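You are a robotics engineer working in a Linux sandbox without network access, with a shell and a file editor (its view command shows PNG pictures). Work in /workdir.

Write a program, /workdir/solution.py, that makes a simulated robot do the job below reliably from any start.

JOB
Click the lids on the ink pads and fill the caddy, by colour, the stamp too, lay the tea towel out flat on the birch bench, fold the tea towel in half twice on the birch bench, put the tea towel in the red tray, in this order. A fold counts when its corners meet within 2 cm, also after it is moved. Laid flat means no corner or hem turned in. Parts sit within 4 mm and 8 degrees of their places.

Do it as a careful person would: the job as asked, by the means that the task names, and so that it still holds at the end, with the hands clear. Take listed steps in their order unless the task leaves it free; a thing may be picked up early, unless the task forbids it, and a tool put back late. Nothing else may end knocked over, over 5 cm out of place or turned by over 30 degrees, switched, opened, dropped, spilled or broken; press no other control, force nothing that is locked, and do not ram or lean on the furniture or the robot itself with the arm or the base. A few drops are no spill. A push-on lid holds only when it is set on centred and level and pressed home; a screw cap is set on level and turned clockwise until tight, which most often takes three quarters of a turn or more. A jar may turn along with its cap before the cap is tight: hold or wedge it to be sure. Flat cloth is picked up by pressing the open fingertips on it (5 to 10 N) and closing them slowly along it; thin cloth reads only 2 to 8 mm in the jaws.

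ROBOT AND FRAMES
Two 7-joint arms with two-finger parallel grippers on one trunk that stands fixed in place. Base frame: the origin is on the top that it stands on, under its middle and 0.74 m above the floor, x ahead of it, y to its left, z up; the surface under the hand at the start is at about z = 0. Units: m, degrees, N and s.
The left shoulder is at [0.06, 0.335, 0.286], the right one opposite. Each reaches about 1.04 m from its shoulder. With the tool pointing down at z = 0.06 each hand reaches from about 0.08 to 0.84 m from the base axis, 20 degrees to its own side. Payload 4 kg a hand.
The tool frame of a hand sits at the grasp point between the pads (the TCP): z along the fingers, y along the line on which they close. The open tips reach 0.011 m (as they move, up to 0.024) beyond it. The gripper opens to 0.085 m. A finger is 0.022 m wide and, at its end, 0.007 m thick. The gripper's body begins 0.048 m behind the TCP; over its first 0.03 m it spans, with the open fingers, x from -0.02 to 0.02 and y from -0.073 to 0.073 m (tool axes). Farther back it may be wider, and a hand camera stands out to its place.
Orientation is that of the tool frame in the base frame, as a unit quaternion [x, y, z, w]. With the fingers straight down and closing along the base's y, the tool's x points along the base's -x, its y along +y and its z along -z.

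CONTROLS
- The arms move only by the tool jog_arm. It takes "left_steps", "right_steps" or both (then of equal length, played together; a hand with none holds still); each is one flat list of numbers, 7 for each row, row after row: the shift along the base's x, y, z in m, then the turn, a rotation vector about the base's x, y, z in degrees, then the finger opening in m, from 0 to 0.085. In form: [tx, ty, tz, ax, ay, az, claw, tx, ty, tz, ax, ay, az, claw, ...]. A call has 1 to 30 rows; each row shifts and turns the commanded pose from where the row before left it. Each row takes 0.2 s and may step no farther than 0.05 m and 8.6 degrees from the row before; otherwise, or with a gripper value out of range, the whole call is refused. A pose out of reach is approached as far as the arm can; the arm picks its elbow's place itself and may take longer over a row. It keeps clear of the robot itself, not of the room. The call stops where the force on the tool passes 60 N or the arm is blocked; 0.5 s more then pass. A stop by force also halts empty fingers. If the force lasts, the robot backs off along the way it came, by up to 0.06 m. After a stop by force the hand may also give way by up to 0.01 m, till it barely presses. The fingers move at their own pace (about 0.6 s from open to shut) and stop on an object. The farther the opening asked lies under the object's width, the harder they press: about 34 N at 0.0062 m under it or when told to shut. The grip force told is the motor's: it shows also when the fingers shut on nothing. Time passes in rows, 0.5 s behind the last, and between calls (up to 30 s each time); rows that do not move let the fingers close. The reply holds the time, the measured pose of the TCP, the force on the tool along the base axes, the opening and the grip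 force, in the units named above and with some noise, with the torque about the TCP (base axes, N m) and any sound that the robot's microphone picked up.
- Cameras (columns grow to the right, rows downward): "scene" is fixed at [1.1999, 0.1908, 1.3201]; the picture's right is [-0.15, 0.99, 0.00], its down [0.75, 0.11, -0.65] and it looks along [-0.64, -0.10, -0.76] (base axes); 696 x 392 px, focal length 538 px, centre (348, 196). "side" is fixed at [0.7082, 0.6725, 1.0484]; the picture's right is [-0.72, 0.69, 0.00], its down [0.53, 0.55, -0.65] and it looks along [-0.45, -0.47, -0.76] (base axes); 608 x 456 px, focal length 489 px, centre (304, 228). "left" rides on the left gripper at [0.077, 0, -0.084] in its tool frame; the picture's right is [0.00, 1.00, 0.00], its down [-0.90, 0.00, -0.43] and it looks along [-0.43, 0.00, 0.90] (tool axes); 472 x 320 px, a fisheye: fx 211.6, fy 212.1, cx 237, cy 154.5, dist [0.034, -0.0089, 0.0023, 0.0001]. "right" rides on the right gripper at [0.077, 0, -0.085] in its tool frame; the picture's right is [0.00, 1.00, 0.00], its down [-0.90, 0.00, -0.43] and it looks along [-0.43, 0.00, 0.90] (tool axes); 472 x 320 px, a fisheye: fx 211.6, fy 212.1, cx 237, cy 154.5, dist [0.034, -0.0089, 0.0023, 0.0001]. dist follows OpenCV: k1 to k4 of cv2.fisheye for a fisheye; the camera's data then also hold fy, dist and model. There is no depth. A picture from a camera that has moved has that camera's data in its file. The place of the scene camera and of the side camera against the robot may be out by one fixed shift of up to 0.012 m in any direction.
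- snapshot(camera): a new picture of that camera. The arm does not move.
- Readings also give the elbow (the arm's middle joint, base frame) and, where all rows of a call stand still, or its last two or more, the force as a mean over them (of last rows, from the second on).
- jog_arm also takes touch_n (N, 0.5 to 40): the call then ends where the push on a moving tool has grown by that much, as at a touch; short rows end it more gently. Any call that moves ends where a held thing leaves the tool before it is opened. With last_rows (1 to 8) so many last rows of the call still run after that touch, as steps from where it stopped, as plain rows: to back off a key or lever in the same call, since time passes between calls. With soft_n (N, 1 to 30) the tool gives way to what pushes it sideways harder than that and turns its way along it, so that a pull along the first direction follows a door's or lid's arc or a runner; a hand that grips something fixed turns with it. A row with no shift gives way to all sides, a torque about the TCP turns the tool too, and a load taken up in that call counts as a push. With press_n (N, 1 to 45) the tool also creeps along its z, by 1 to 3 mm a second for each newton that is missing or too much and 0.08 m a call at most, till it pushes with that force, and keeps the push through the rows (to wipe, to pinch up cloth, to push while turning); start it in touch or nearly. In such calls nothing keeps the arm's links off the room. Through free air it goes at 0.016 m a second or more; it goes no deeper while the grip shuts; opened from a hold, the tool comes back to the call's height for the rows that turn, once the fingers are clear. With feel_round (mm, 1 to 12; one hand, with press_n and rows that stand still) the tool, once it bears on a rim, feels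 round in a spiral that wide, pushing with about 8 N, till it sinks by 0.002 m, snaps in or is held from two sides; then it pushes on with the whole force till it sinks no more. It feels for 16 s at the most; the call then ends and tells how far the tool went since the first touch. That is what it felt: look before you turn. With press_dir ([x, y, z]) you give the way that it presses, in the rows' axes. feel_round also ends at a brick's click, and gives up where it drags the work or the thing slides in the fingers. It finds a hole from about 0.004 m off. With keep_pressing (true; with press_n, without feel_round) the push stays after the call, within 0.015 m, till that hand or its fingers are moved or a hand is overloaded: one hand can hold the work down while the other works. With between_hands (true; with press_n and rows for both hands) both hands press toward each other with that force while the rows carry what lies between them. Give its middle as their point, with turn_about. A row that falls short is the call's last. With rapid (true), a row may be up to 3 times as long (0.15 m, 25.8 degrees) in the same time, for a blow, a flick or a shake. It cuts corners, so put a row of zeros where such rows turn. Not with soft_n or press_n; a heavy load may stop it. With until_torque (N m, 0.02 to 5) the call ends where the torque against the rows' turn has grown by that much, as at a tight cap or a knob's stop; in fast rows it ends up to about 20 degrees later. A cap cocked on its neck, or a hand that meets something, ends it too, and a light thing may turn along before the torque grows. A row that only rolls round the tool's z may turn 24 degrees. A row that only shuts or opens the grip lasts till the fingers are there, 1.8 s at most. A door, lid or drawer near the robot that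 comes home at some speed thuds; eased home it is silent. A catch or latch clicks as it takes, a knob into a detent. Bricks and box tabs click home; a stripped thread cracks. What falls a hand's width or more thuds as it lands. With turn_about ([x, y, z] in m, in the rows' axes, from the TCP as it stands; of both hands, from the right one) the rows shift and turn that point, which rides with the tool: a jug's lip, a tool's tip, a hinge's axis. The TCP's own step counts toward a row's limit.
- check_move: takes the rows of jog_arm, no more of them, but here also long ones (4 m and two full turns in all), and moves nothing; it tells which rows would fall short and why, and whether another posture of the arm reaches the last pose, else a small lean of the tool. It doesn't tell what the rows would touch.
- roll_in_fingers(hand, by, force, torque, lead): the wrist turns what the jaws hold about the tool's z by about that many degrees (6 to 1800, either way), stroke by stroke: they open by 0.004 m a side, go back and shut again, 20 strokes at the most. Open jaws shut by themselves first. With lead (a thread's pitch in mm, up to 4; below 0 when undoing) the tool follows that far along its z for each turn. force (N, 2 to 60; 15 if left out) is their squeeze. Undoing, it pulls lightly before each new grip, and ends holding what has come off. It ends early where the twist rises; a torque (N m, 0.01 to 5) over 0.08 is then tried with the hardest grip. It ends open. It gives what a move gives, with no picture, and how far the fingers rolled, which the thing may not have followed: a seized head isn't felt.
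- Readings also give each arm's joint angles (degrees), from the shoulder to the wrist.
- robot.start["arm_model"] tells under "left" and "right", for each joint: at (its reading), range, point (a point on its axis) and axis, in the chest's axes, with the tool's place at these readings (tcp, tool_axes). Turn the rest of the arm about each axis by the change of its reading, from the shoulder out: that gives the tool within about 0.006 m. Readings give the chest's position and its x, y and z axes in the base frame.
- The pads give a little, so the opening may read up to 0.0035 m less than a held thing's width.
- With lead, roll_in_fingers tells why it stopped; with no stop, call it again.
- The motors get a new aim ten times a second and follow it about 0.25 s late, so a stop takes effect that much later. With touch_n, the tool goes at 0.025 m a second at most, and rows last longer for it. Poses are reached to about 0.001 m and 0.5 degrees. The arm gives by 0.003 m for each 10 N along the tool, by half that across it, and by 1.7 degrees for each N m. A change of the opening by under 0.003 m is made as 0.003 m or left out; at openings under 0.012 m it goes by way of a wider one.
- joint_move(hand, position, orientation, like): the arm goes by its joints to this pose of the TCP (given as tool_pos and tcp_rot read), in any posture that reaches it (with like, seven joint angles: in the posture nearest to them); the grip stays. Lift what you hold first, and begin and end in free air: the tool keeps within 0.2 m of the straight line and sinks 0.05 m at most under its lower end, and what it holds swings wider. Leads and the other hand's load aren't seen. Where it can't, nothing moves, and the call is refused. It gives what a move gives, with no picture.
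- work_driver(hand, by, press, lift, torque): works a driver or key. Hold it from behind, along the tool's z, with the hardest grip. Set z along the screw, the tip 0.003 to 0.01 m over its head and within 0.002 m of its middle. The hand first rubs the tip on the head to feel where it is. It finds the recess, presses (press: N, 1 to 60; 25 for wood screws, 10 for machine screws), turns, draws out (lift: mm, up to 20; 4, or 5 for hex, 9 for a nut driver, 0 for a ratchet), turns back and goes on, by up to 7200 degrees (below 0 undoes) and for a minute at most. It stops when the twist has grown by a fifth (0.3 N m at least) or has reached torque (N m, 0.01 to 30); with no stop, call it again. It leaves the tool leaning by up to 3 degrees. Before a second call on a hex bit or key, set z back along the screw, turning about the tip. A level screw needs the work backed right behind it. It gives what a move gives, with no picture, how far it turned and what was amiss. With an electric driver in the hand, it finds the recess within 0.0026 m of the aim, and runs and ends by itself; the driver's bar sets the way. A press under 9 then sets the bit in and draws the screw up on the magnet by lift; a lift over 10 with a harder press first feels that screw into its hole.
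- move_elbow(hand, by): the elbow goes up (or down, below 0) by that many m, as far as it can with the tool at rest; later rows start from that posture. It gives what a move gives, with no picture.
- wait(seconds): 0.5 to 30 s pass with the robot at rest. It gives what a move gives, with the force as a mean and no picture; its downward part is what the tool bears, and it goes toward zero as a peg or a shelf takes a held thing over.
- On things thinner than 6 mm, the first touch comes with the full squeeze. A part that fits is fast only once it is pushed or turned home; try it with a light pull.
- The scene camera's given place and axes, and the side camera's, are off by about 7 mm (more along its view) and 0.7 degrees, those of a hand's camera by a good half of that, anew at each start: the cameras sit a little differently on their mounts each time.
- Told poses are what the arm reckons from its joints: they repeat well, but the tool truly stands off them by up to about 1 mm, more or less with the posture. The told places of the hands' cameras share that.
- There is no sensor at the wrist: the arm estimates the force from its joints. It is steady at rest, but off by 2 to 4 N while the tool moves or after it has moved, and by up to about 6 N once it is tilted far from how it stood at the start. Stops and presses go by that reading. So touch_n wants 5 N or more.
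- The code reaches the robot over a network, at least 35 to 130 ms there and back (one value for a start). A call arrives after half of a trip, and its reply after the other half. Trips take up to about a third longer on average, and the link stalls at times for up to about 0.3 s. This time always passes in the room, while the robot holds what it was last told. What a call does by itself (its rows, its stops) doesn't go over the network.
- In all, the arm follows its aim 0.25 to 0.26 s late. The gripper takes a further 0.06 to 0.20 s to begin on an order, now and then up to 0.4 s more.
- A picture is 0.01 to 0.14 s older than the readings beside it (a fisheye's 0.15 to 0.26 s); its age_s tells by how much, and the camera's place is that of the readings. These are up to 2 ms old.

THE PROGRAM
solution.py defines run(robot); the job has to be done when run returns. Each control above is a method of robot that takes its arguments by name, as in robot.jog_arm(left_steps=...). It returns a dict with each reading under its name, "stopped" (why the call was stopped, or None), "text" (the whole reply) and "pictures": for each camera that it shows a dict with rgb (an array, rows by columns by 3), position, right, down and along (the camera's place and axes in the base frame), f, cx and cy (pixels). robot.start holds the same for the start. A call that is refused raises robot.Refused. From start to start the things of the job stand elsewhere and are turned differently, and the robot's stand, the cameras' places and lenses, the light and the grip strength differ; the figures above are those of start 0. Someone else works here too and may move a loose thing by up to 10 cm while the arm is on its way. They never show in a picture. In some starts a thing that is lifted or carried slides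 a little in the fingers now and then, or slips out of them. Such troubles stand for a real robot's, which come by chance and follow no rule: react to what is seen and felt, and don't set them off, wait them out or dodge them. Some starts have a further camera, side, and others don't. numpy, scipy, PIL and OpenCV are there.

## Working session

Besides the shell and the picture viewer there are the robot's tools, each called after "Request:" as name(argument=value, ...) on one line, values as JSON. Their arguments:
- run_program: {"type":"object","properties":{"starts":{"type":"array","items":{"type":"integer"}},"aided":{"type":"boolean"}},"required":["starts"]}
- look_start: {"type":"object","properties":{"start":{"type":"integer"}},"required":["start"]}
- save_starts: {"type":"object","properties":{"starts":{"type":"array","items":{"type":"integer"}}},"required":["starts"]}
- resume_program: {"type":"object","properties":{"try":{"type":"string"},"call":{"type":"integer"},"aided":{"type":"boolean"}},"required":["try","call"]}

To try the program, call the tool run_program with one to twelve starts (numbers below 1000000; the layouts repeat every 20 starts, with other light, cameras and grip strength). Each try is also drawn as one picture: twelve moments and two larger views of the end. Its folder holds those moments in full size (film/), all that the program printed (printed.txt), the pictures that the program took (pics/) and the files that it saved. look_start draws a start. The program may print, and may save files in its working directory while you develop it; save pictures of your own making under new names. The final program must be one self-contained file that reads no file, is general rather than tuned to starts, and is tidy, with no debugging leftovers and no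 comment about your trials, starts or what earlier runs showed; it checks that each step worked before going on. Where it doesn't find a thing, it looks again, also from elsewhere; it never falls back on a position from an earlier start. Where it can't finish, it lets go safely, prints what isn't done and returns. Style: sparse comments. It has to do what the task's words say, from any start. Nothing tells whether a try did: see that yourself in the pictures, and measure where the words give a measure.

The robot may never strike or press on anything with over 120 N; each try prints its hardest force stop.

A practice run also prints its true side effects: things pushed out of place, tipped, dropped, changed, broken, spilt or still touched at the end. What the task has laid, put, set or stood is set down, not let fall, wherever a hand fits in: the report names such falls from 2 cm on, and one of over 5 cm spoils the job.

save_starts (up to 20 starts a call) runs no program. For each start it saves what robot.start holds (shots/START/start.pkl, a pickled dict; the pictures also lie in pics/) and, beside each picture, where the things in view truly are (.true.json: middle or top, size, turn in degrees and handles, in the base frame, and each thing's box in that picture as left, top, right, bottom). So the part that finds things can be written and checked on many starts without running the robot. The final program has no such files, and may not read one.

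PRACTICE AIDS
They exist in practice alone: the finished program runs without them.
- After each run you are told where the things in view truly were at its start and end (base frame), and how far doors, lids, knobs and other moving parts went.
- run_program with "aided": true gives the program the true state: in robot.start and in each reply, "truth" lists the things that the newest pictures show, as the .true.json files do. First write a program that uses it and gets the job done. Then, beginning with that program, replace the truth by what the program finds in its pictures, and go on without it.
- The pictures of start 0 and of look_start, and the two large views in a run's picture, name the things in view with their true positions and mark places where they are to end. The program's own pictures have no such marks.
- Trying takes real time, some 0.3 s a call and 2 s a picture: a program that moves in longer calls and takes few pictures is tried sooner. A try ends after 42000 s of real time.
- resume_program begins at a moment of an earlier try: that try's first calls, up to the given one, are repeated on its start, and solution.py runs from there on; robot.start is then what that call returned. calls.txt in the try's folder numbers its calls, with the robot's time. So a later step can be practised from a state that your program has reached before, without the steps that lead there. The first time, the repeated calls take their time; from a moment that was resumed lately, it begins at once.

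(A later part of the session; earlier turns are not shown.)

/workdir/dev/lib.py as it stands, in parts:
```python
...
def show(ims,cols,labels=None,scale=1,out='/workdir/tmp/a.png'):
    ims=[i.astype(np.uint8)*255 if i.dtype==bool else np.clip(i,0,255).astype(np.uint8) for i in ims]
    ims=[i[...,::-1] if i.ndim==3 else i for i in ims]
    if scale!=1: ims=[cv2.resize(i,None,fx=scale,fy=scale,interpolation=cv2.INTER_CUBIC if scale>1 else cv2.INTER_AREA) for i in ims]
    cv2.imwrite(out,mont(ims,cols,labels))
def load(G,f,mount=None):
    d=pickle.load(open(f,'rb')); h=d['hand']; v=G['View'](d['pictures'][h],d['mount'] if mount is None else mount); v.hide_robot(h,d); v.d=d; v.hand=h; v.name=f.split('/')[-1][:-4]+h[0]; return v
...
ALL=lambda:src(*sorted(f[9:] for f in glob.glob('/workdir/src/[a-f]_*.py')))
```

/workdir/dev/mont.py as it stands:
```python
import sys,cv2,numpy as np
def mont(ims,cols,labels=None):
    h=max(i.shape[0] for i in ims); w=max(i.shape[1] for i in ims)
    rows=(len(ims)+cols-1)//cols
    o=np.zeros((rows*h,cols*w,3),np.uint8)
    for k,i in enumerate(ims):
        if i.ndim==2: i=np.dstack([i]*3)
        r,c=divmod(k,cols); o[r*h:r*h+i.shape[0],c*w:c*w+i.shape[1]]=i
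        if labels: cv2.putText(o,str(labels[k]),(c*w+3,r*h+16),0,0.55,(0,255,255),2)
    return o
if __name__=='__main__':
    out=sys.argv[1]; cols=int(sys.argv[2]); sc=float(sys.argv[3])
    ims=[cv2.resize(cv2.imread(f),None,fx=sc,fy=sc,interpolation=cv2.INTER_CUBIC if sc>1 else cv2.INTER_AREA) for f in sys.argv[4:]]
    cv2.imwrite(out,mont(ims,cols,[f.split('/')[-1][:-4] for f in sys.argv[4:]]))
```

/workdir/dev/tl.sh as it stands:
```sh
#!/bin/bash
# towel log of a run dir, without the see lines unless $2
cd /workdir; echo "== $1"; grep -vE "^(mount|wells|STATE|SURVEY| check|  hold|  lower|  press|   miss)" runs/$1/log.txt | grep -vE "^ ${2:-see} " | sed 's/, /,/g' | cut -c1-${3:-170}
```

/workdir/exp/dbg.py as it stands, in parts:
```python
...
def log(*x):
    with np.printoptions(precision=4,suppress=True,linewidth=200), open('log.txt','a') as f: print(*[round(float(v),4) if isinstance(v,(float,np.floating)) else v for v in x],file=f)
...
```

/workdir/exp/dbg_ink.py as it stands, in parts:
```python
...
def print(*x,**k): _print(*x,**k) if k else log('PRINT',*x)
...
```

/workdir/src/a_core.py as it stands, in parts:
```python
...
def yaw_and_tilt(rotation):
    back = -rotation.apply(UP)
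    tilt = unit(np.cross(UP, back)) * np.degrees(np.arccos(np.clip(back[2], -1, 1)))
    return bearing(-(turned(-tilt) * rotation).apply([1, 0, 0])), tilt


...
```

```bash
cd /workdir; cat > dev/s.sh <<'EOF'
#!/bin/bash
# short story of runs
cd /workdir; for d in runs/$1_start${2:-*}; do echo "== $d"; grep -E "^(PRINT|INKDONE|SPREAD|TRAY|  SIDES|  LOWER| stretch|   !!)" $d/log.txt | grep -vE "heard|\['stops so far: [0-9]+'\]" | sed -E 's/^ stretch ([0-9.None]+).*/st \1/; s/, /,/g; s/PRINT (Starting on the tea towel again|Trying again)//; s/the tea towel/T/; s/np.float64//g' | cut -c1-130 | tr '\n' '|'; echo; done
EOF
chmod +x dev/s.sh; dev/s.sh 047
```

```text
== runs/047_start0
INKDONE 245 408.4 snaps 4 rt 502|st 0.4707|st 0.5249|st 0.2718|SPREAD False 304 532.8|: T does not lie flat.|st 0.5042|SPREAD False 333 590.0|: T's next corner does not show.|st 0.4827|st 0.4715|st 0.4136|st 0.4793|st 0.5234|st 0.2657|SPREAD False 448 838.1|: T does not lie flat.|st 0.4946|st 0.5254|SPREAD False 497 937.1|: T's next corner does not show.|PRINT Not done: T is not folded in the tray (debug time limit).|
== runs/047_start1
   !! 105 153.8 jog_arm ['stopped in row 1 (right hand): the held thing left the tool; the commanded pose is now the measured one'|   !! 218 320.0 jog_arm ['the right tool went since the first touch: [-0.0009,0.0027,-0.0063]','stopped in row 4 (right hand): it |INKDONE 264 381.9 snaps 4 rt 498|st 0.4022|st 0.5261|st 0.2705|SPREAD False 323 502.6|: T does not lie flat.|st 0.5093|SPREAD False 353 561.9|: T's next corner does not show.|st 0.5232|SPREAD False 389 638.0|: T's next corner does not show.|st 0.3648|st 0.5252|SPREAD False 437 739.5|: T's next corner does not show.|st 0.439|st 0.5178|SPREAD False 490 853.8|: T's next corner does not show.|st 0.349|st 0.4881|st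 0.5211|SPREAD False 559 995.2|: T's next corner does not show.|PRINT Not done: T is not folded in the tray (debug time limit).|
== runs/047_start10
INKDONE 228 314.7 snaps 4 rt 366|st 0.4281|st 0.5211|SPREAD False 281 415.9|: T's next corner does not show.|st 0.5267|SPREAD False 319 489.8|: T's next corner does not show.|st 0.4864|st 0.5239|SPREAD False 385 615.2|: T is not in the fingers.|   !! 387 616.3 jog_arm ['stopped in row 3 (right hand): the held thing left the tool; the commanded pose is now the measured one'|st 0.5082|SPREAD False 424 689.0|: T's next corner does not show.|st 0.484|st 0.5245|st 0.2841|SPREAD False 496 832.3|: T does not lie flat.|st 0.4899|st 0.524|   !! 548 937.9 jog_arm ['right hand out of reach,approached as far as the arm can: row 9 (row 9: joint 1 at its end (1 is at the |   !! 549 938.8 move_elbow ['right hand out of reach,approached as far as the arm can: row 1']|   !! 551 940.2 jog_arm ['right hand out of reach,approached as far as the arm can: row 1 (row 1: joint 1 at its end (1 is at the |   !! 552 941.1 move_elbow ['right hand out of reach,approached as far as the arm can: row 1']|SPREAD False 552 941.1|: a hand did not get to its place.|PRINT Not done: T is not folded in the tray (debug time limit).|
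== runs/047_start15
   !! 117 166.4 jog_arm ['the right tool went since the first touch: [-0.0018,0.0015,-0.0076]','stopped in row 4 (right hand): it |: the plain stamp is not where it was.|INKDONE 251 337.6 snaps 4 rt 396|st 0.3972|st 0.4862|st 0.4594|st 0.5104|st 0.2658|SPREAD False 342 522.7|: T does not lie flat.|   !! 349 530.4 jog_arm ['right hand out of reach,approached as far as the arm can: row 12 (row 12: the arm would meet the other a|   !! 351 532.7 jog_arm ['right hand out of reach,approached as far as the arm can: row 1 (row 1: the arm would meet the other arm|: a hand did not get to its place.|   !! 356 540.1 jog_arm ['right hand out of reach,approached as far as the arm can: row 12 (row 12: the arm would meet the other a|   !! 357 540.9 jog_arm ['right hand out of reach,approached as far as the arm can: row 1 (row 1: the arm would meet the other arm|: a hand did not get to its place.|   !! 362 549.1 jog_arm ['right hand out of reach,approached as far as the arm can: row 12 (row 12: the arm would meet the other a|   !! 363 549.8 jog_arm ['right hand out of reach,approached as far as the arm can: row 1 (row 1: the arm would meet the other arm|: a hand did not get to its place.|   !! 368 558.6 jog_arm ['right hand out of reach,approached as far as the arm can: row 12 (row 12: the arm would meet the other a|   !! 369 559.4 jog_arm ['right hand out of reach,approached as far as the arm can: row 1 (row 1: the arm would meet the other arm|: a hand did not get to its place.|   !! 374 567.7 jog_arm ['right hand out of reach,approached as far as the arm can: row 12 (row 12: the arm would meet the other a|   !! 375 568.5 jog_arm ['right hand out of reach,approached as far as the arm can: row 1 (row 1: the arm would meet the other arm|: a hand did not get to its place.|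   !! 380 577.4 jog_arm ['right hand out of reach,approached as far as the arm can: row 12 (row 12: the arm would meet the other a|   !! 381 578.2 jog_arm ['right hand out of reach,approached as far as the arm can: row 1 (row 1: the arm would meet the other arm|: a hand did not get to its place.|   !! 386 587.6 jog_arm ['right hand out of reach,approached as far as the arm can: row 18 (row 18: the arm would meet the other a|   !! 387 588.3 jog_arm ['right hand out of reach,approached as far as the arm can: row 1 (row 1: the arm would meet the other arm|: a hand did not get to its place.|   !! 392 597.6 jog_arm ['right hand out of reach,approached as far as the arm can: row 12 (row 12: the arm would meet the other a|   !! 393 598.3 jog_arm ['right hand out of reach,approached as far as the arm can: row 1 (row 1: the arm would meet the other arm|: a hand did not get to its place.|SPREAD False 393 598.3|: two opposite corners of T were not found.|   !! 395 600.0 jog_arm ['stops so far: 1','stopped in row 3 (right hand): the arm was blocked (hand on the other arm); the comman|   !! 400 607.5 jog_arm ['right hand out of reach,approached as far as the arm can: row 12 (row 12: the arm would meet the other a|   !! 401 608.3 jog_arm ['right hand out of reach,approached as far as the arm can: row 1 (row 1: the arm would meet the other arm|: a hand did not get to its place.|   !! 406 617.3 jog_arm ['right hand out of reach,approached as far as the arm can: row 12 (row 12: the arm would meet the other a|   !! 407 618.0 jog_arm ['right hand out of reach,approached as far as the arm can: row 1 (row 1: the arm would meet the other arm|: a hand did not get to its place.|   !! 412 627.0 jog_arm ['right hand out of reach,approached as far as the arm can: row 12 (row 12: the arm would meet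 the other a|   !! 413 627.7 jog_arm ['right hand out of reach,approached as far as the arm can: row 1 (row 1: the arm would meet the other arm|: a hand did not get to its place.|   !! 418 635.9 jog_arm ['right hand out of reach,approached as far as the arm can: row 12 (row 12: the arm would meet the other a|   !! 419 636.7 jog_arm ['right hand out of reach,approached as far as the arm can: row 1 (row 1: the arm would meet the other arm|: a hand did not get to its place.|   !! 424 644.9 jog_arm ['right hand out of reach,approached as far as the arm can: row 12 (row 12: the arm would meet the other a|   !! 425 645.6 jog_arm ['right hand out of reach,approached as far as the arm can: row 1 (row 1: the arm would meet the other arm|: a hand did not get to its place.|   !! 430 653.9 jog_arm ['right hand out of reach,approached as far as the arm can: row 12 (row 12: the arm would meet the other a|   !! 431 654.7 jog_arm ['right hand out of reach,approached as far as the arm can: row 1 (row 1: the arm would meet the other arm|: a hand did not get to its place.|   !! 436 662.8 jog_arm ['right hand out of reach,approached as far as the arm can: row 12 (row 12: the arm would meet the other a|   !! 437 663.6 jog_arm ['right hand out of reach,approached as far as the arm can: row 1 (row 1: the arm would meet the other arm|: a hand did not get to its place.|   !! 442 671.8 jog_arm ['right hand out of reach,approached as far as the arm can: row 12 (row 12: the arm would meet the other a|   !! 443 672.5 jog_arm ['right hand out of reach,approached as far as the arm can: row 1 (row 1: the arm would meet the other arm|: a hand did not get to its place.|SPREAD False 443 672.5|: two opposite corners of T were not found.|   !! 445 674.2 jog_arm ['stops so far: 2','stopped in row 3 (right hand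): the arm was blocked (hand on the other arm); the comman|   !! 450 682.6 jog_arm ['right hand out of reach,approached as far as the arm can: row 12 (row 12: the arm would meet the other a|   !! 451 683.3 jog_arm ['right hand out of reach,approached as far as the arm can: row 1 (row 1: the arm would meet the other arm|: a hand did not get to its place.|   !! 456 691.6 jog_arm ['right hand out of reach,approached as far as the arm can: row 12 (row 12: the arm would meet the other a|   !! 457 692.3 jog_arm ['right hand out of reach,approached as far as the arm can: row 1 (row 1: the arm would meet the other arm|: a hand did not get to its place.|   !! 462 701.1 jog_arm ['right hand out of reach,approached as far as the arm can: row 12 (row 12: the arm would meet the other a|   !! 463 701.9 jog_arm ['right hand out of reach,approached as far as the arm can: row 1 (row 1: the arm would meet the other arm|: a hand did not get to its place.|   !! 468 710.0 jog_arm ['right hand out of reach,approached as far as the arm can: row 12 (row 12: the arm would meet the other a|   !! 469 710.7 jog_arm ['right hand out of reach,approached as far as the arm can: row 1 (row 1: the arm would meet the other arm|: a hand did not get to its place.|   !! 474 718.8 jog_arm ['right hand out of reach,approached as far as the arm can: row 12 (row 12: the arm would meet the other a|   !! 475 719.6 jog_arm ['right hand out of reach,approached as far as the arm can: row 1 (row 1: the arm would meet the other arm|: a hand did not get to its place.|   !! 480 727.9 jog_arm ['right hand out of reach,approached as far as the arm can: row 12 (row 12: the arm would meet the other a|   !! 481 728.6 jog_arm ['right hand out of reach,approached as far as the arm can: row 1 (row 1: the arm would meet the other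 arm|: a hand did not get to its place.|   !! 486 736.9 jog_arm ['right hand out of reach,approached as far as the arm can: row 12 (row 12: the arm would meet the other a|   !! 487 737.6 jog_arm ['right hand out of reach,approached as far as the arm can: row 1 (row 1: the arm would meet the other arm|: a hand did not get to its place.|   !! 492 746.1 jog_arm ['right hand out of reach,approached as far as the arm can: row 12 (row 12: the arm would meet the other a|   !! 493 746.8 jog_arm ['right hand out of reach,approached as far as the arm can: row 1 (row 1: the arm would meet the other arm|: a hand did not get to its place.|SPREAD False 493 746.8|: two opposite corners of T were not found.|   !! 495 748.5 jog_arm ['stops so far: 3','stopped in row 3 (right hand): the arm was blocked (hand on the other arm); the comman|   !! 500 756.4 jog_arm ['right hand out of reach,approached as far as the arm can: row 12 (row 12: the arm would meet the other a|   !! 501 757.2 jog_arm ['right hand out of reach,approached as far as the arm can: row 1 (row 1: the arm would meet the other arm|: a hand did not get to its place.|   !! 506 765.4 jog_arm ['right hand out of reach,approached as far as the arm can: row 12 (row 12: the arm would meet the other a|   !! 507 766.1 jog_arm ['right hand out of reach,approached as far as the arm can: row 1 (row 1: the arm would meet the other arm|: a hand did not get to its place.|   !! 512 774.2 jog_arm ['right hand out of reach,approached as far as the arm can: row 12 (row 12: the arm would meet the other a|   !! 513 775.0 jog_arm ['right hand out of reach,approached as far as the arm can: row 1 (row 1: the arm would meet the other arm|: a hand did not get to its place.|   !! 518 783.4 jog_arm ['right hand out of reach,approached as far as the arm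 can: row 12 (row 12: the arm would meet the other a|   !! 519 784.1 jog_arm ['right hand out of reach,approached as far as the arm can: row 1 (row 1: the arm would meet the other arm|: a hand did not get to its place.|   !! 524 792.5 jog_arm ['right hand out of reach,approached as far as the arm can: row 12 (row 12: the arm would meet the other a|   !! 525 793.2 jog_arm ['right hand out of reach,approached as far as the arm can: row 1 (row 1: the arm would meet the other arm|: a hand did not get to its place.|   !! 530 802.2 jog_arm ['right hand out of reach,approached as far as the arm can: row 12 (row 12: the arm would meet the other a|   !! 531 803.0 jog_arm ['right hand out of reach,approached as far as the arm can: row 1 (row 1: the arm would meet the other arm|: a hand did not get to its place.|   !! 536 812.0 jog_arm ['right hand out of reach,approached as far as the arm can: row 12 (row 12: the arm would meet the other a|   !! 537 812.8 jog_arm ['right hand out of reach,approached as far as the arm can: row 1 (row 1: the arm would meet the other arm|: a hand did not get to its place.|   !! 542 820.9 jog_arm ['right hand out of reach,approached as far as the arm can: row 12 (row 12: the arm would meet the other a|   !! 543 821.6 jog_arm ['right hand out of reach,approached as far as the arm can: row 1 (row 1: the arm would meet the other arm|: a hand did not get to its place.|SPREAD False 543 821.6|: two opposite corners of T were not found.|   !! 545 823.3 jog_arm ['stops so far: 4','stopped in row 3 (right hand): the arm was blocked (hand on the other arm); the comman|   !! 550 831.2 jog_arm ['right hand out of reach,approached as far as the arm can: row 12 (row 12: the arm would meet the other a|   !! 551 832.0 jog_arm ['right hand out of reach,approached as far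 as the arm can: row 1 (row 1: the arm would meet the other arm|: a hand did not get to its place.|   !! 556 840.2 jog_arm ['right hand out of reach,approached as far as the arm can: row 12 (row 12: the arm would meet the other a|   !! 557 840.9 jog_arm ['right hand out of reach,approached as far as the arm can: row 1 (row 1: the arm would meet the other arm|: a hand did not get to its place.|   !! 562 849.0 jog_arm ['right hand out of reach,approached as far as the arm can: row 12 (row 12: the arm would meet the other a|   !! 563 849.8 jog_arm ['right hand out of reach,approached as far as the arm can: row 1 (row 1: the arm would meet the other arm|: a hand did not get to its place.|   !! 568 858.0 jog_arm ['right hand out of reach,approached as far as the arm can: row 12 (row 12: the arm would meet the other a|   !! 569 858.7 jog_arm ['right hand out of reach,approached as far as the arm can: row 1 (row 1: the arm would meet the other arm|: a hand did not get to its place.|   !! 574 867.0 jog_arm ['right hand out of reach,approached as far as the arm can: row 12 (row 12: the arm would meet the other a|   !! 575 867.7 jog_arm ['right hand out of reach,approached as far as the arm can: row 1 (row 1: the arm would meet the other arm|: a hand did not get to its place.|   !! 580 875.8 jog_arm ['right hand out of reach,approached as far as the arm can: row 12 (row 12: the arm would meet the other a|   !! 581 876.7 jog_arm ['right hand out of reach,approached as far as the arm can: row 1 (row 1: the arm would meet the other arm|: a hand did not get to its place.|   !! 586 884.9 jog_arm ['right hand out of reach,approached as far as the arm can: row 12 (row 12: the arm would meet the other a|   !! 587 885.7 jog_arm ['right hand out of reach,approached as far as the arm can: row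 1 (row 1: the arm would meet the other arm|: a hand did not get to its place.|   !! 592 894.1 jog_arm ['right hand out of reach,approached as far as the arm can: row 12 (row 12: the arm would meet the other a|   !! 593 894.9 jog_arm ['right hand out of reach,approached as far as the arm can: row 1 (row 1: the arm would meet the other arm|: a hand did not get to its place.|SPREAD False 593 894.9|: two opposite corners of T were not found.|   !! 595 896.6 jog_arm ['stops so far: 5','stopped in row 3 (right hand): the arm was blocked (hand on the other arm); the comman|PRINT Not done: T is not folded in the tray (the tea towel would not stay folded).|
== runs/047_start4
   !! 104 223.4 jog_arm ['stopped in row 1 (right hand): the held thing left the tool; the commanded pose is now the measured one'|   !! 138 266.9 jog_arm ['stopped in row 1 (right hand): the held thing left the tool; the commanded pose is now the measured one'|INKDONE 239 409.6 snaps 4 rt 439|st 0.5236|st 0.2913|SPREAD True 282 500.5|  SIDES [ 7.4 -0.7 -8.4 -1.2] 3.5 1.0|  LOWER [0.4579 0.0447] [ 0.4626 -0.1157] 0.1604 -0.0002|  LOWER [0.445  0.0489] [ 0.4527 -0.1149] 0.164 0.0024|  SIDES [-0.6  2.3  0.2  2.4] 2.6 1.027|TRAY (array([219.0721,173.4973]),(0.14517614568078288),(0.012165397099158606))|INKDONE 355 657.9 snaps 4 rt 1569|PRINT The caddy is filled and T lies folded in the tray.|
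== runs/047_start7
INKDONE 199 298.3 snaps 4 rt 349|st 0.4056|st 0.4707|st 0.4865|SPREAD False 257 428.7|: T's next corner does not show.|st 0.4777|st 0.5046|SPREAD False 306 533.7|: T's next corner does not show.|st 0.4968|SPREAD False 341 608.0|: T's next corner does not show.|: T is not in sight.|: T is not in sight.|: T is not in sight.|: T is not in sight.|: T is not in sight.|: T is not in sight.|: T is not in sight.|: T is not in sight.|SPREAD False 387 720.7|: two opposite corners of T were not found.|: T is not in the fingers.|st 0.2951|st 0.4056|st 0.4128|st 0.4353|st 0.5256|st 0.3161|SPREAD True 510 983.9|  SIDES [ 9.8  5.2 -2.9 -7.3] 4.7 0.996|  LOWER [0.4368 0.0967] [ 0.4763 -0.1146] 0.215 -0.0009|  LOWER [0.4525 0.0957] [ 0.4908 -0.1135] 0.2127 -0.001|  LOWER [0.4278 0.0965] [ 0.4672 -0.1175] 0.2176 -0.0012|: the layers of T have shifted.|PRINT Not done: T is not folded in the tray (debug time limit).|
```

```bash
cd /workdir && sed -i "s/| cut -c1-130 | tr/| sed -E 's\/^   !! ([0-9]+) [0-9.]+ [a-z_]+ \/!\\\\1\/; s\/ hand out of reach,approached as far as the arm can\/ OOR\/; s\/; the commanded.*\/\/' | cut -c1-90 | head -\${3:-32} | tr/" dev/s.sh; cat dev/s.sh | tail -1 | cut -c 300-; python3 - <<'EOF'
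import re,glob,cv2,sys
sys.path.insert(0,'dev'); from mont import mont
ims=[];lab=[]
for s in (0,1,10,7,4):
    d=f'runs/047_start{s}'; L=open(d+'/log.txt').read().split('\n')
    last=None; sees=[]
    for i,l in enumerate(L):
        m=re.match(r' see c (\d+)',l)
        if m: sees.append(int(m[1]))
        if 'next corner' in l: ims.append(cv2.imread(f'{d}/f{sees[-1]:04d}_plan.jpg')); lab.append(f'{s}:{sees[-1]} no')
        if l.startswith(' laid'): ims.append(cv2.imread(f'{d}/f{sees[-1]:04d}_plan.jpg')); lab.append(f'{s}:{sees[-1]} taken')
ims=[cv2.resize(i,None,fx=0.6,fy=0.6,interpolation=cv2.INTER_AREA) for i in ims]
cv2.imwrite('tmp/a.png',mont(ims,5,lab))
EOF
```

```text
/; s/the tea towel/T/; s/np.float64//g' | sed -E 's/^   !! ([0-9]+) [0-9.]+ [a-z_]+ /!\1/; s/ hand out of reach,approached as far as the arm can/ OOR/; s/; the commanded.*//' | cut -c1-90 | head -${3:-32} | tr '\n' '|'; echo; done
```

View /workdir/tmp/a.png

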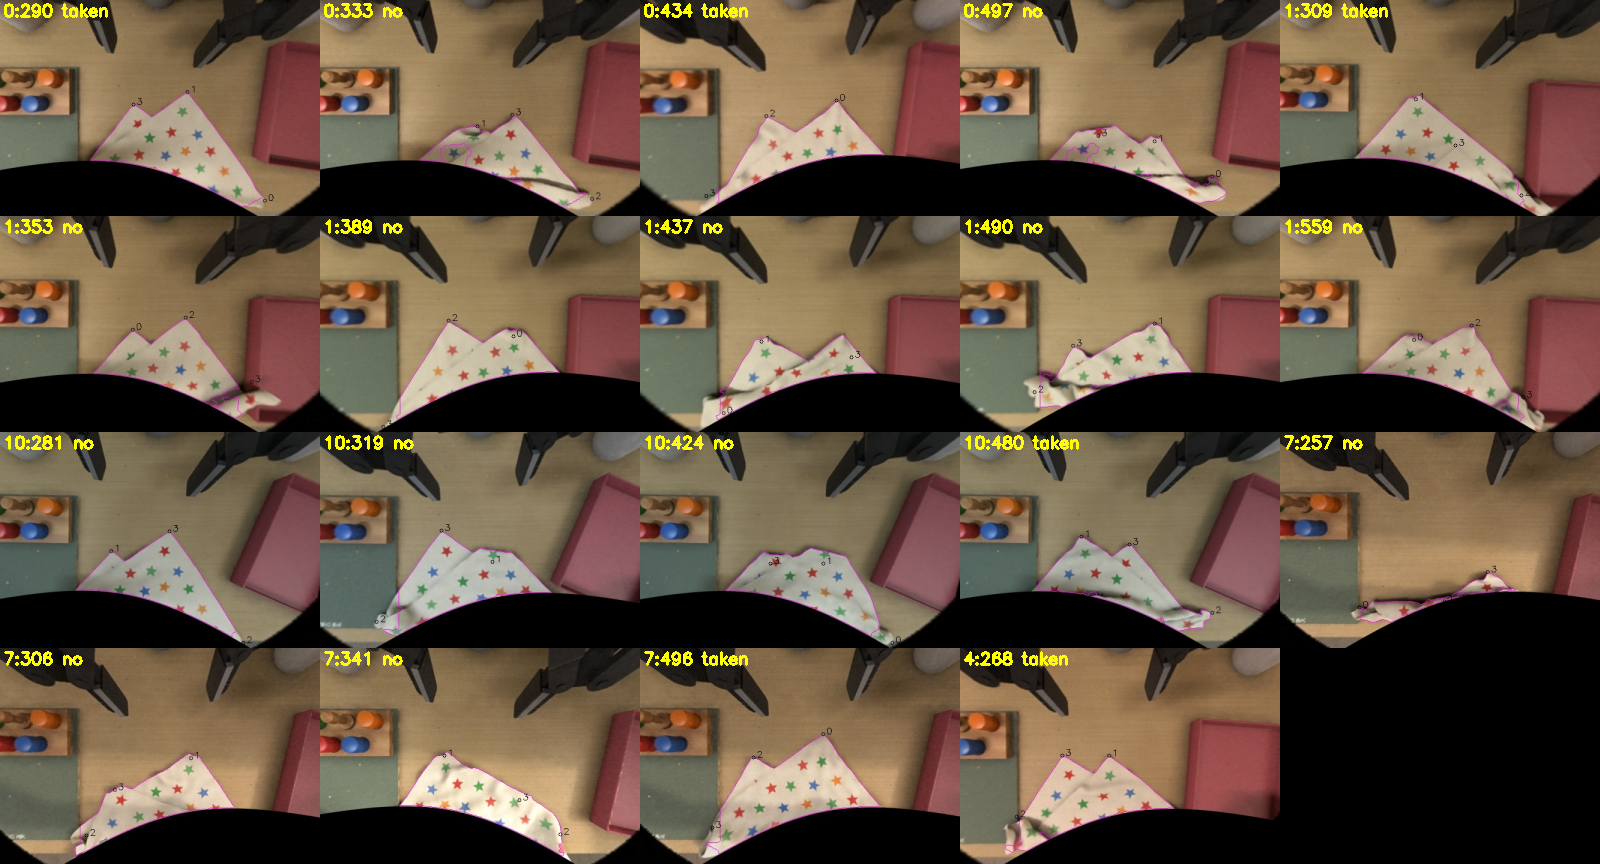

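```bash
cd /workdir && python3 - <<'EOF'
import re,glob,cv2,sys
sys.path.insert(0,'dev'); from mont import mont
ims=[];lab=[]
for s in (0,1,10,15,7,4):
    d=f'runs/047_start{s}'; L=open(d+'/log.txt').read().split('\n')
    for i,l in enumerate(L):
        if l.startswith(' laid'):
            m=[re.match(r' see c (\d+)',x) for x in L[i:]]; m=[x for x in m if x][0]
            ims.append(cv2.imread(f'{d}/f{int(m[1]):04d}_plan.jpg')); lab.append(f'{s}:{m[1]}')
            print(s,[x.replace(', ',',')[:120] for x in L[i-8:i+4] if x.startswith((' pinch',' stretch','  shape',' taut'))])
ims=[cv2.resize(i,None,fx=0.7,fy=0.7,interpolation=cv2.INTER_AREA) for i in ims]
cv2.imwrite('tmp/a.png',mont(ims,4,lab))
EOF
```

```text
0 [' stretch 0.5249 [0.0032,0.0025] [-0.5 -0.8  0.5]', ' taut c 283 t 492.0 [[399,312,314],[415,96,67],[396,-248,305],[430,-36,83]] 0.13 0.32', " pinch c 294 [('l',[306.0,-66.0],-170,73,0.0022)]", ' stretch 0.2718 [0.0022,0.0025] [-1.1 -0.4  0. ]', ' taut c 297 t 521.8 [[479,103,45],[443,-48,103],[406,-147,449],[415,141,458]] 0.11 0.461', '  shape [428. 426. 221. 301.] 2.7 0.749']
0 [" pinch c 438 [('r',[296.0,93.0],172,62,0.0025)]", ' stretch 0.2657 [0.0029,0.0025] [-0.4 -2.5 -0.2]', ' taut c 441 t 826.9 [[408,-142,449],[416,155,437],[390,163,54],[422,-145,54]] 0.1 0.451', '  shape [428. 429. 330. 283.] 3.0 0.937']
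1 [' stretch 0.5261 [0.0024,0.0024] [-0.1 -1.7  0.5]', ' taut c 302 t 461.9 [[406,-246,322],[400,-32,83],[406,279,312],[393,76,203]] 0.15 0.322', " pinch c 313 [('l',[296.0,-75.0],-160,85,0.0019)]", ' stretch 0.2705 [0.0019,0.0024] [ 0.3 -3.4 -0.3]', ' taut c 316 t 491.2 [[417,-144,462],[430,129,444],[388,124,38],[460,-156,55]] 0.09 0.462', '  shape [428. 429. 335. 302.] 7.8 0.956']
10 [" pinch c 485 [('l',[314.0,-97.0],-167,78,0.0024)]", ' stretch 0.2841 [0.0024,0.0032] [-0.2 -1.3  1.8]', ' taut c 488 t 820.1 [[416,-174,451],[413,133,452],[411,113,59],[402,-172,106]] 0.11 0.467', '  shape [419. 393. 334. 319.] 2.6 0.909']
15 [" pinch c 332 [('l',[351.0,-53.0],-162,85,0.0028)]", ' stretch 0.2658 [0.0028,0.0015] [-0.1  0.1  0.3]', ' taut c 335 t 511.3 [[408,153,117],[439,84,357],[419,-140,408],[413,130,435]] 0.16 0.466', '  shape [374. 586.  62. 296.] 51.7 0.451']
7 [" pinch c 500 [('r',[277.0,58.0],167,75,0.0024)]", ' stretch 0.3161 [0.0017,0.0024] [ 1.2 -1.8 -1.9]', ' taut c 503 t 972.2 [[425,-167,458],[436,156,443],[444,121,21],[450,-196,61]] 0.07 0.458', '  shape [430. 431. 335. 322.] 2.0 0.965']
4 [' stretch 0.5236 [0.0029,0.0039] [ 0.9 -2.1 -0.3]', ' taut c 261 t 458.0 [[407,254,297],[393,11,95],[406,-302,316],[424,-107,78]] 0.11 0.321', " pinch c 272 [('r',[325.0,-22.0],-178,75,0.0023)]", ' stretch 0.2913 [0.0029,0.0023] [-0.3 -3.7 -1. ]', ' taut c 275 t 486.9 [[419,103,440],[429,-196,463],[426,-213,42],[402,96,52]] 0.1 0.463', '  shape [413. 429. 332. 320.] 2.1 0.961']
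```

View /workdir/tmp/a.png

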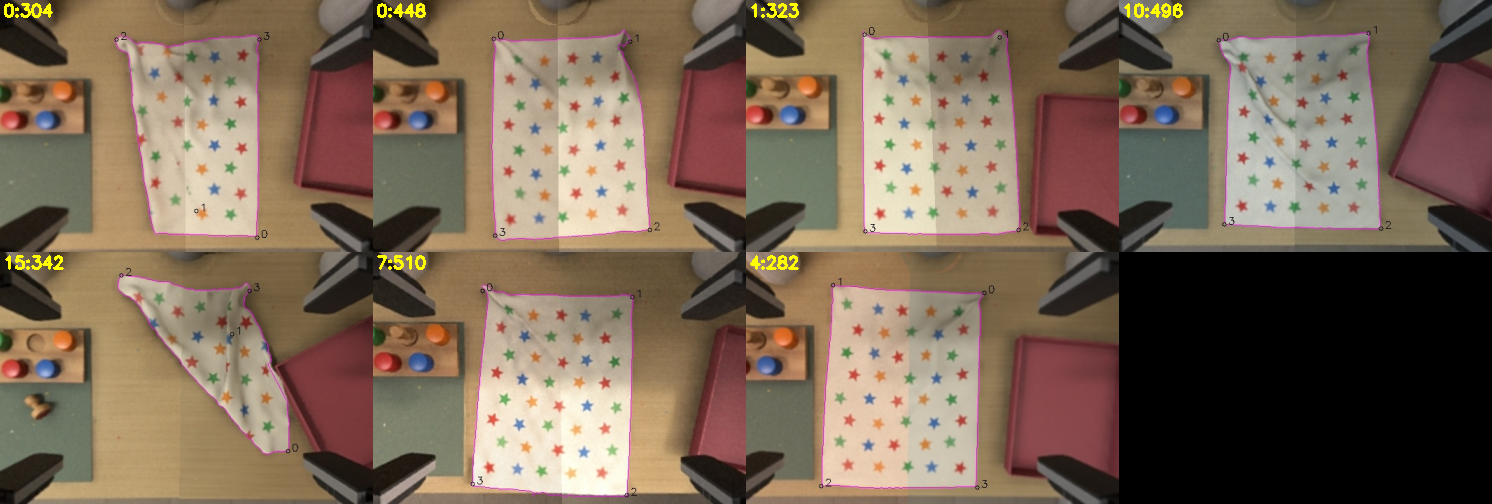

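```bash
cd /workdir && python3 - <<'EOF'
import sys; sys.path.insert(0,'dev')
from lib import *
last=None
for f in sorted(glob.glob('runs/047_start15/v*.pkl')):
    n=int(f[-8:-4])
    if not 240<n<345: continue
    d=pickle.load(open(f,'rb')); t=[t for t in d.get('truth',[]) if t['name']=='star stamp']
    if t: print(n,t[0]['centre'],t[0]['tilt'],end=' | ')
EOF
echo; dev/tl.sh 047_start15 see 130 | grep -v elbow | sed -n 8,30p; echo; grep -E "^   !! (548|551)" runs/047_start10/log.txt | cut -c1-260; dev/tl.sh 047_start10 xx 130 | tail -14 | head -8; dev/tl.sh 047_start7 xx 130 | grep -v elbow | tail -22
```

```text
241 [0.359, -0.313, 0.022] 100 | 243 [0.359, -0.313, 0.022] 100 | 245 [0.359, -0.313, 0.022] 100 | 247 [0.359, -0.313, 0.022] 100 | 249 [0.359, -0.313, 0.022] 100 | 251 [0.359, -0.313, 0.022] 100 | 253 [0.359, -0.313, 0.022] 100 | 254 [0.359, -0.313, 0.022] 100 | 263 [0.359, -0.313, 0.022] 100 | 279 [0.359, -0.313, 0.022] 100 | 295 [0.359, -0.313, 0.022] 100 | 311 [0.359, -0.313, 0.022] 100 | 328 [0.359, -0.313, 0.022] 100 | 341 [0.359, -0.313, 0.022] 100 | 342 [0.359, -0.313, 0.022] 100 | 
INKDONE 251 337.6 snaps 4 rt 396
 pinch c 259 [('r',[206.0,172.0],-97,48,0.0025)]
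 pinch c 268 [('l',[449.0,-37.0],3,74,0.0025)]
 stretch 0.3972 [0.0019,0.0025] [ 0.7  3.7 -1.6]
 taut c 272 t 381.0 [[386,196,290],[382,86,84],[403,-160,303],[409,-121,66]] 0.19 0.328
 pinch c 284 [('r',[460.0,-104.0],-30,71,0.0028)]
 stretch 0.4862 [0.0019,0.0028] [ 0.4  0.  -1.1]
 taut c 288 t 414.8 [[391,249,284],[386,108,104],[390,-228,230],[401,-124,151]] 0.12 0.334
 pinch c 300 [('l',[347.0,53.0],54,60,0.0025)]
 stretch 0.4594 [0.0025,0.0028] [ 1.5 -1.3  0. ]
 taut c 304 t 447.2 [[403,240,272],[390,89,74],[400,-218,231],[407,-71,178]] 0.12 0.341
 pinch c 315 [('r',[385.0,-96.0],-31,69,0.0127)]
 stretch 0.5104 [0.0025,0.0133] [ 0.3 -1.1 -0.6]
 taut c 319 t 479.9 [[401,268,272],[386,100,91],[396,-246,298],[397,-9,132]] 0.11 0.337
 pinch c 332 [('l',[351.0,-53.0],-162,85,0.0028)]
 stretch 0.2658 [0.0028,0.0015] [-0.1  0.1  0.3]
 taut c 335 t 511.3 [[408,153,117],[439,84,357],[419,-140,408],[413,130,435]] 0.16 0.466
   tips [[126.0,118.0,16.0],[128.0,-144.0,17.0]]
 laid c 339 t 520.1 [[458,217,1],[208,97,1],[82,-140,3],[116,135,14]] 0.46 0.037
  shape [374. 586.  62. 296.] 51.7 0.451
SPREAD False 342 522.7
PRINT Starting on the tea towel again: the tea towel does not lie flat.
 trouble c 343 t 522.7 [[458,217,1],[208,97,1],[82,-140,3],[116,135,14]] 0.46 0.037

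   !! 548 937.9 jog_arm ['right hand out of reach, approached as far as the arm can: row 9 (row 9: joint 1 at its end (1 is at the shoulder); short by 0.017 m and 4.0 degrees)']
   !! 551 940.2 jog_arm ['right hand out of reach, approached as far as the arm can: row 1 (row 1: joint 1 at its end (1 is at the shoulder); short by 0.019 m and 7.0 degrees)']
 elbow 544 l 0.021 [0.28 0.18 0.61] [0.28 0.24 0.63] 1.5
   !! 548 937.9 jog_arm ['right hand out of reach,approached as far as the arm can: row 9 (row 9: joint 1 at its end (1 is at the 
 elbow 549 r 0.109 [ 0.34 -0.34  0.6 ] [ 0.34 -0.34  0.6 ] 0.9
   !! 549 938.8 move_elbow ['right hand out of reach,approached as far as the arm can: row 1']
 see c 550 t 938.8 [[486,248,71],[291,41,4],[484,-288,7],[410,-8,2]] 0.4 0.08
   !! 551 940.2 jog_arm ['right hand out of reach,approached as far as the arm can: row 1 (row 1: joint 1 at its end (1 is at the 
 elbow 552 r 0.102 [ 0.34 -0.34  0.6 ] [ 0.34 -0.34  0.6 ] 0.9
   !! 552 941.1 move_elbow ['right hand out of reach,approached as far as the arm can: row 1']
 see c 518 t 993.1 [[128,-166,25],[141,156,14],[566,144,1],[541,-187,15]] 0.95 0.025
 pinch c 523 [('l',[151.0,-4.0],177,45,0.0027),('r',[541.0,-23.0],-3,45,0.0024)]
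   tips [[122.0,-98.0,8.0],[514.0,-100.0,12.0]]
 see c 530 t 1022.0 [[100,48,1],[111,53,17],[535,50,1],[519,28,1]] 0.5 0.019
SHAPE area 0.498 [439. 175.] [([538.0,51.0],5),([537.0,-114.0],-1),([102.0,-109.0],-3),([99.0,51.0],5)]
  shape [440. 435. 165. 160.] 4.7 0.498
  shape [440. 435. 165. 160.] 4.7 0.498
  SIDES [ 9.8  5.2 -2.9 -7.3] 4.7 0.996
  shape [440. 435. 165. 160.] 4.7 0.498
[(array([0.5543,0.0331]),array([0.5545,0.031 ,0.005 ])),(array([ 0.5543,-0.0955]),array([ 0.554 ,-0.0918, 0.004 ]))]
open c 540 t 1046.3 [[155,68,1],[166,72,17],[586,46,15],[573,27,5]] 0.5 0.022
[(0.0082,array([0.5764,0.027 ,0.0071]),array([-1.2, 2.9, 1.8])),(0.0024,array([ 0.5765,-0.0894, 0.0068]),array([-4. , 0.6, 1.8]))]
 see c 546 t 1066.3 [[488,-19,5],[441,98,1],[280,68,145],[287,-57,25]] 0.39 0.145
  LOWER [0.4368 0.0967] [ 0.4763 -0.1146] 0.215 -0.0009
 see c 550 t 1077.1 [[501,-19,6],[455,99,1],[280,68,146],[276,-58,26]] 0.39 0.146
  LOWER [0.4525 0.0957] [ 0.4908 -0.1135] 0.2127 -0.001
 see c 554 t 1087.8 [[478,-19,6],[430,99,1],[279,68,147],[277,-52,27]] 0.39 0.147
  LOWER [0.4278 0.0965] [ 0.4672 -0.1175] 0.2176 -0.0012
PRINT Starting on the tea towel again: the layers of the tea towel have shifted.
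 trouble c 555 t 1087.8 [[478,-19,6],[430,99,1],[279,68,147],[277,-52,27]] 0.39 0.147
PRINT Not done: the tea towel is not folded in the tray (debug time limit).
 trouble c 556 t 1087.8 [[478,-19,6],[430,99,1],[279,68,147],[276,-52,27]] 0.39 0.147
```

```bash
cd /workdir && sed -n '/^wells/,/^INKDONE/p' runs/047_start15/log.txt | grep -vE "^STATE|elbow" | grep -nE -A1 "SURVEY|PRINT|INSPECT|stamp|plain" | sed 's/, /,/g' | cut -c1-170; python3 - <<'EOF'
import sys; sys.path.insert(0,'dev')
from lib import *
last=None; ims=[];lab=[];prev=None
for f in sorted(glob.glob('runs/047_start15/v*.pkl')):
    n=int(f[-8:-4])
    if n>252: continue
    d=pickle.load(open(f,'rb')); t=[t for t in d.get('truth',[]) if t['name']=='star stamp']
    im=d['pictures'][d['hand']]['rgb']
    if t and t[0]['centre']!=last:
        last=t[0]['centre']; print(n,t[0]['centre'],t[0]['tilt'],end=' | ')
        if prev: ims+=[prev[1],im]; lab+=[prev[0],n]
    prev=(n,im)
ims.append(prev[1]); lab.append(prev[0])
for n in (518,530): ims.append(cv2.imread(f'runs/047_start7/f0{n}_plan.jpg')[...,::-1]); lab.append(n)
ims.append(cv2.imread(glob.glob('runs/047_start7/f*_open.jpg')[0])[...,::-1]); lab.append('open')
show(ims,3,lab)
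EOF
```

```text
2:SURVEY 34 53.9 o.pad:0.69 r.lid:0.69 r.pad:0.69 o.lid:0.67 g.lid:0.66 b.pad:0.65 b.lid:0.65 p.stamp:0.62 g.pad:0.60 
3- check red lid 0.81 [('lid',[0.6,-0.0],[0.006,0.022],0)]
--
37:SURVEY 102 136.8 o.capped:0.82 b.capped:0.75 p.stamp:0.74 r.capped:0.73 g.capped:0.60 
38- check green capped 0.92 [('pad',[-0.5,0.5],[0.006,0.035],0),('lid',[-0.5,0.5],[0.026,0.042],0)]
--
56: check plain stamp 0.09 []
57:PRINT Trying again: the plain stamp is not where it was.
58:SURVEY 171 238.0  bgor
59:SURVEY 179 247.9  bgor
60:SURVEY 187 257.3  bgor
61:SURVEY 195 267.8  bgor
62:SURVEY 203 277.7  bgor
63:SURVEY 211 287.6  bgor
64:SURVEY 219 298.2  bgor
65:SURVEY 227 307.7  bgor
66:SURVEY 235 318.3  bgor
67:SURVEY 243 328.1  bgor
68:SURVEY 251 337.6  pbgor
69-INKDONE 251 337.6 snaps 4 rt 396
2 [0.418, -0.315, 0.031] 0 | 112 [0.359, -0.313, 0.022] 100 | 
```

View /workdir/tmp/a.png

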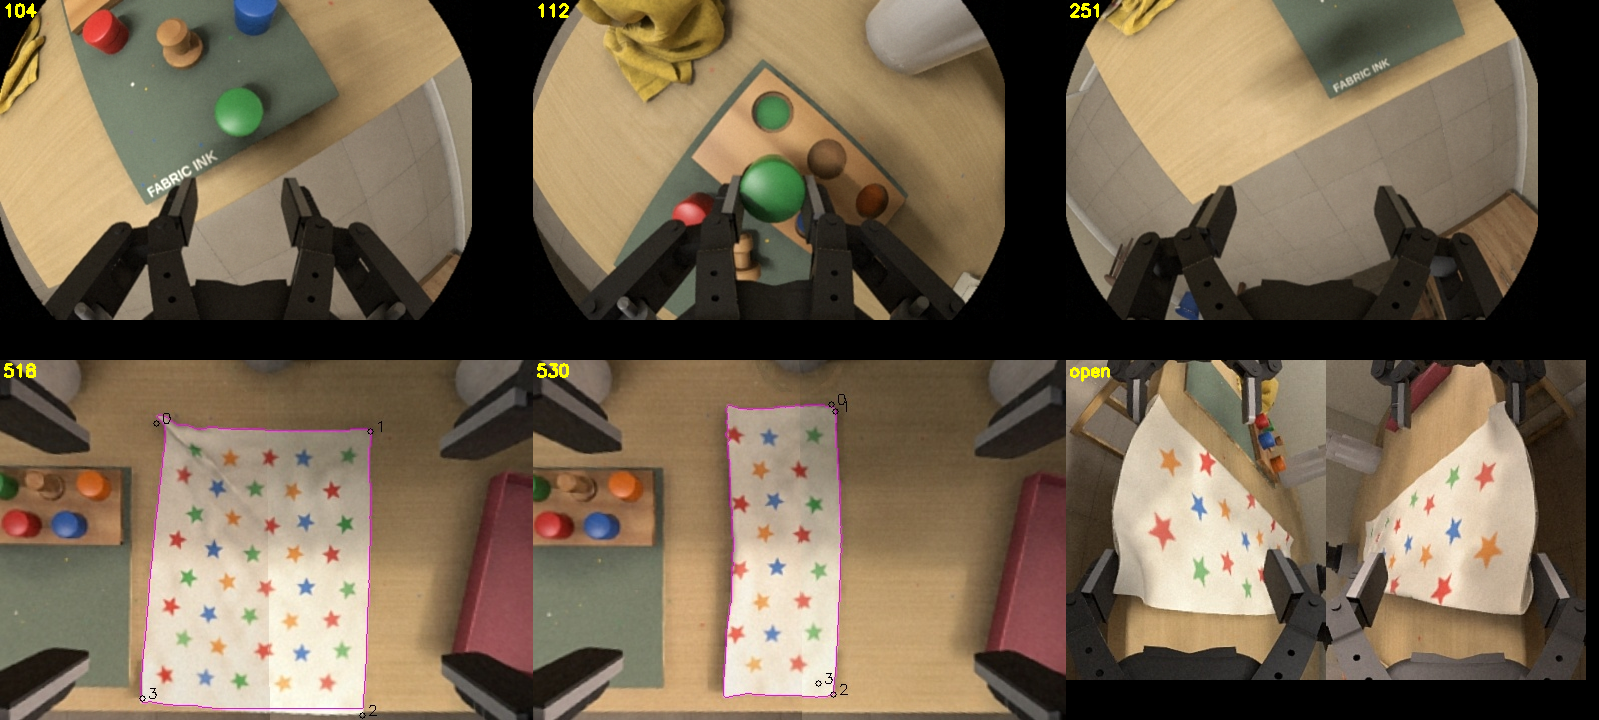

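```bash
cd /workdir && sed -n '/^SURVEY 102/,/^PRINT/p' runs/047_start15/log.txt | head -8 | sed 's/, /,/g' | cut -c1-200; python3 - <<'EOF'
import sys; sys.path.insert(0,'dev')
from lib import *
G=ALL(); globals().update(G)
for n in (104,112):
    d=pickle.load(open(f'runs/047_start15/v0{n}.pkl','rb')); print(d['right_tool_pos'],yaw_and_tilt(Rot.from_quat(d['right_tcp_rot'])),d['right_finger_gap'],d['right_joint angles'])
EOF
sed -n 104,113p runs/047_start15/calls.txt | tr '\n' '|'; echo; grep -h -B3 -A3 "held thing left" runs/047_start[14]/log.txt | sed 's/, /,/g' | cut -c1-130; grep -h "^  hold" runs/047_start*/log.txt | sed 's/, /,/g' | awk '{$1="";print}' | grep -vE ",[0-2]\)\]$" | cut -c1-90
```

```text
SURVEY 102 136.8 o.capped:0.82 b.capped:0.75 p.stamp:0.74 r.capped:0.73 g.capped:0.60 
 check green capped 0.92 [('pad',[-0.5,0.5],[0.006,0.035],0),('lid',[-0.5,0.5],[0.026,0.042],0)]
 elbow 111 r 0.082 [ 0.21 -0.09  0.6 ] [ 0.21 -0.22  0.66] 2.1
 check green well 0.94 []
  hold 0.43 [0.3 0.9] [('pad',[-0.2,-0.9],[0.064,0.093],1)]
 elbow 114 r 0.02 [ 0.19 -0.25  0.68] [ 0.2  -0.28  0.68] 1.2
  lower [-0.3 -0.1  7.8] [-0.6 -0.6  1.7] 0.036
   !! 117 166.4 jog_arm ['the right tool went since the first touch: [-0.0018,0.0015,-0.0076]','stopped in row 4 (right hand): it sank and bears again,or is held from two sides; the commanded pose is 
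[0.5467, -0.3314, 0.0874] (-30.020271139097343, array([10.1875, 17.5383, -0.    ])) 0.0533 [-16.4, 52.3, -21.3, 73.8, 7.0, 74.0, 147.3]
[0.2775, -0.3417, 0.1009] (40.14515347807811, array([-13.0796,  15.3276,   0.    ])) 0.036 [37.5, 25.4, 35.0, 131.5, -3.2, 43.6, -140.4]
104 140.0 s snapshot|105 141.4 s jog_arm|106 143.1 s jog_arm|107 144.9 s jog_arm|108 145.9 s jog_arm|109 152.4 s jog_arm|110 155.0 s jog_arm|111 157.1 s move_elbow|112 157.2 s snapshot|113 158.4 s jog_arm|
   miss 99 right [0.0,-0.0,-5.0] [ 0.2 -1.   5.9]
   !! 104 153.1 jog_arm ['heard: snap']
  press 30 [ 0.3534 -0.3867  0.0652] [-2.   0.  29.9]
   !! 105 153.8 jog_arm ['stopped in row 1 (right hand): the held thing left the tool; the commanded pose is now the measured one'
 check green lid 0.64 [('lid',[1.3,0.3],[0.006,0.022],0)]
 check green pad 0.65 [('pad',[0.3,0.9],[0.006,0.035],0)]
  hold 0.94 [ 1.6 -1.1] [('lid',[1.1,-0.7],[0.063,0.08],1)]
--
   miss 99 right [-0.0,0.0,-4.0] [0.4 1.5 0.5]
   !! 103 222.5 jog_arm ['heard: snap']
  press 30 [ 0.3527 -0.4355  0.0652] [-3.3  0.6 29.4]
   !! 104 223.4 jog_arm ['stopped in row 1 (right hand): the held thing left the tool; the commanded pose is now the measured one'
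 check green lid 0.58 [('lid',[1.5,-0.4],[0.006,0.022],0)]
 check green pad 0.52 [('pad',[1.1,0.4],[0.006,0.035],0)]
  hold 0.55 [ 0.2 -0.4] [('lid',[0.8,-0.8],[0.062,0.079],0)]
--
   miss 132 right [0.0,0.0,-5.0] [-1.2  0.5  5.7]
   !! 137 266.1 jog_arm ['heard: snap']
  press 30 [ 0.4182 -0.2937  0.0651] [-4.5 -0.7 29.4]
   !! 138 266.9 jog_arm ['stopped in row 1 (right hand): the held thing left the tool; the commanded pose is now the measured one'
 check orange lid 0.68 [('lid',[1.3,-0.7],[0.006,0.022],0)]
 check orange pad 0.82 [('pad',[0.5,0.2],[0.006,0.035],0)]
  hold 0.36 [ 0.3 -0.1] [('lid',[1.2,0.1],[0.064,0.08],0)]
```

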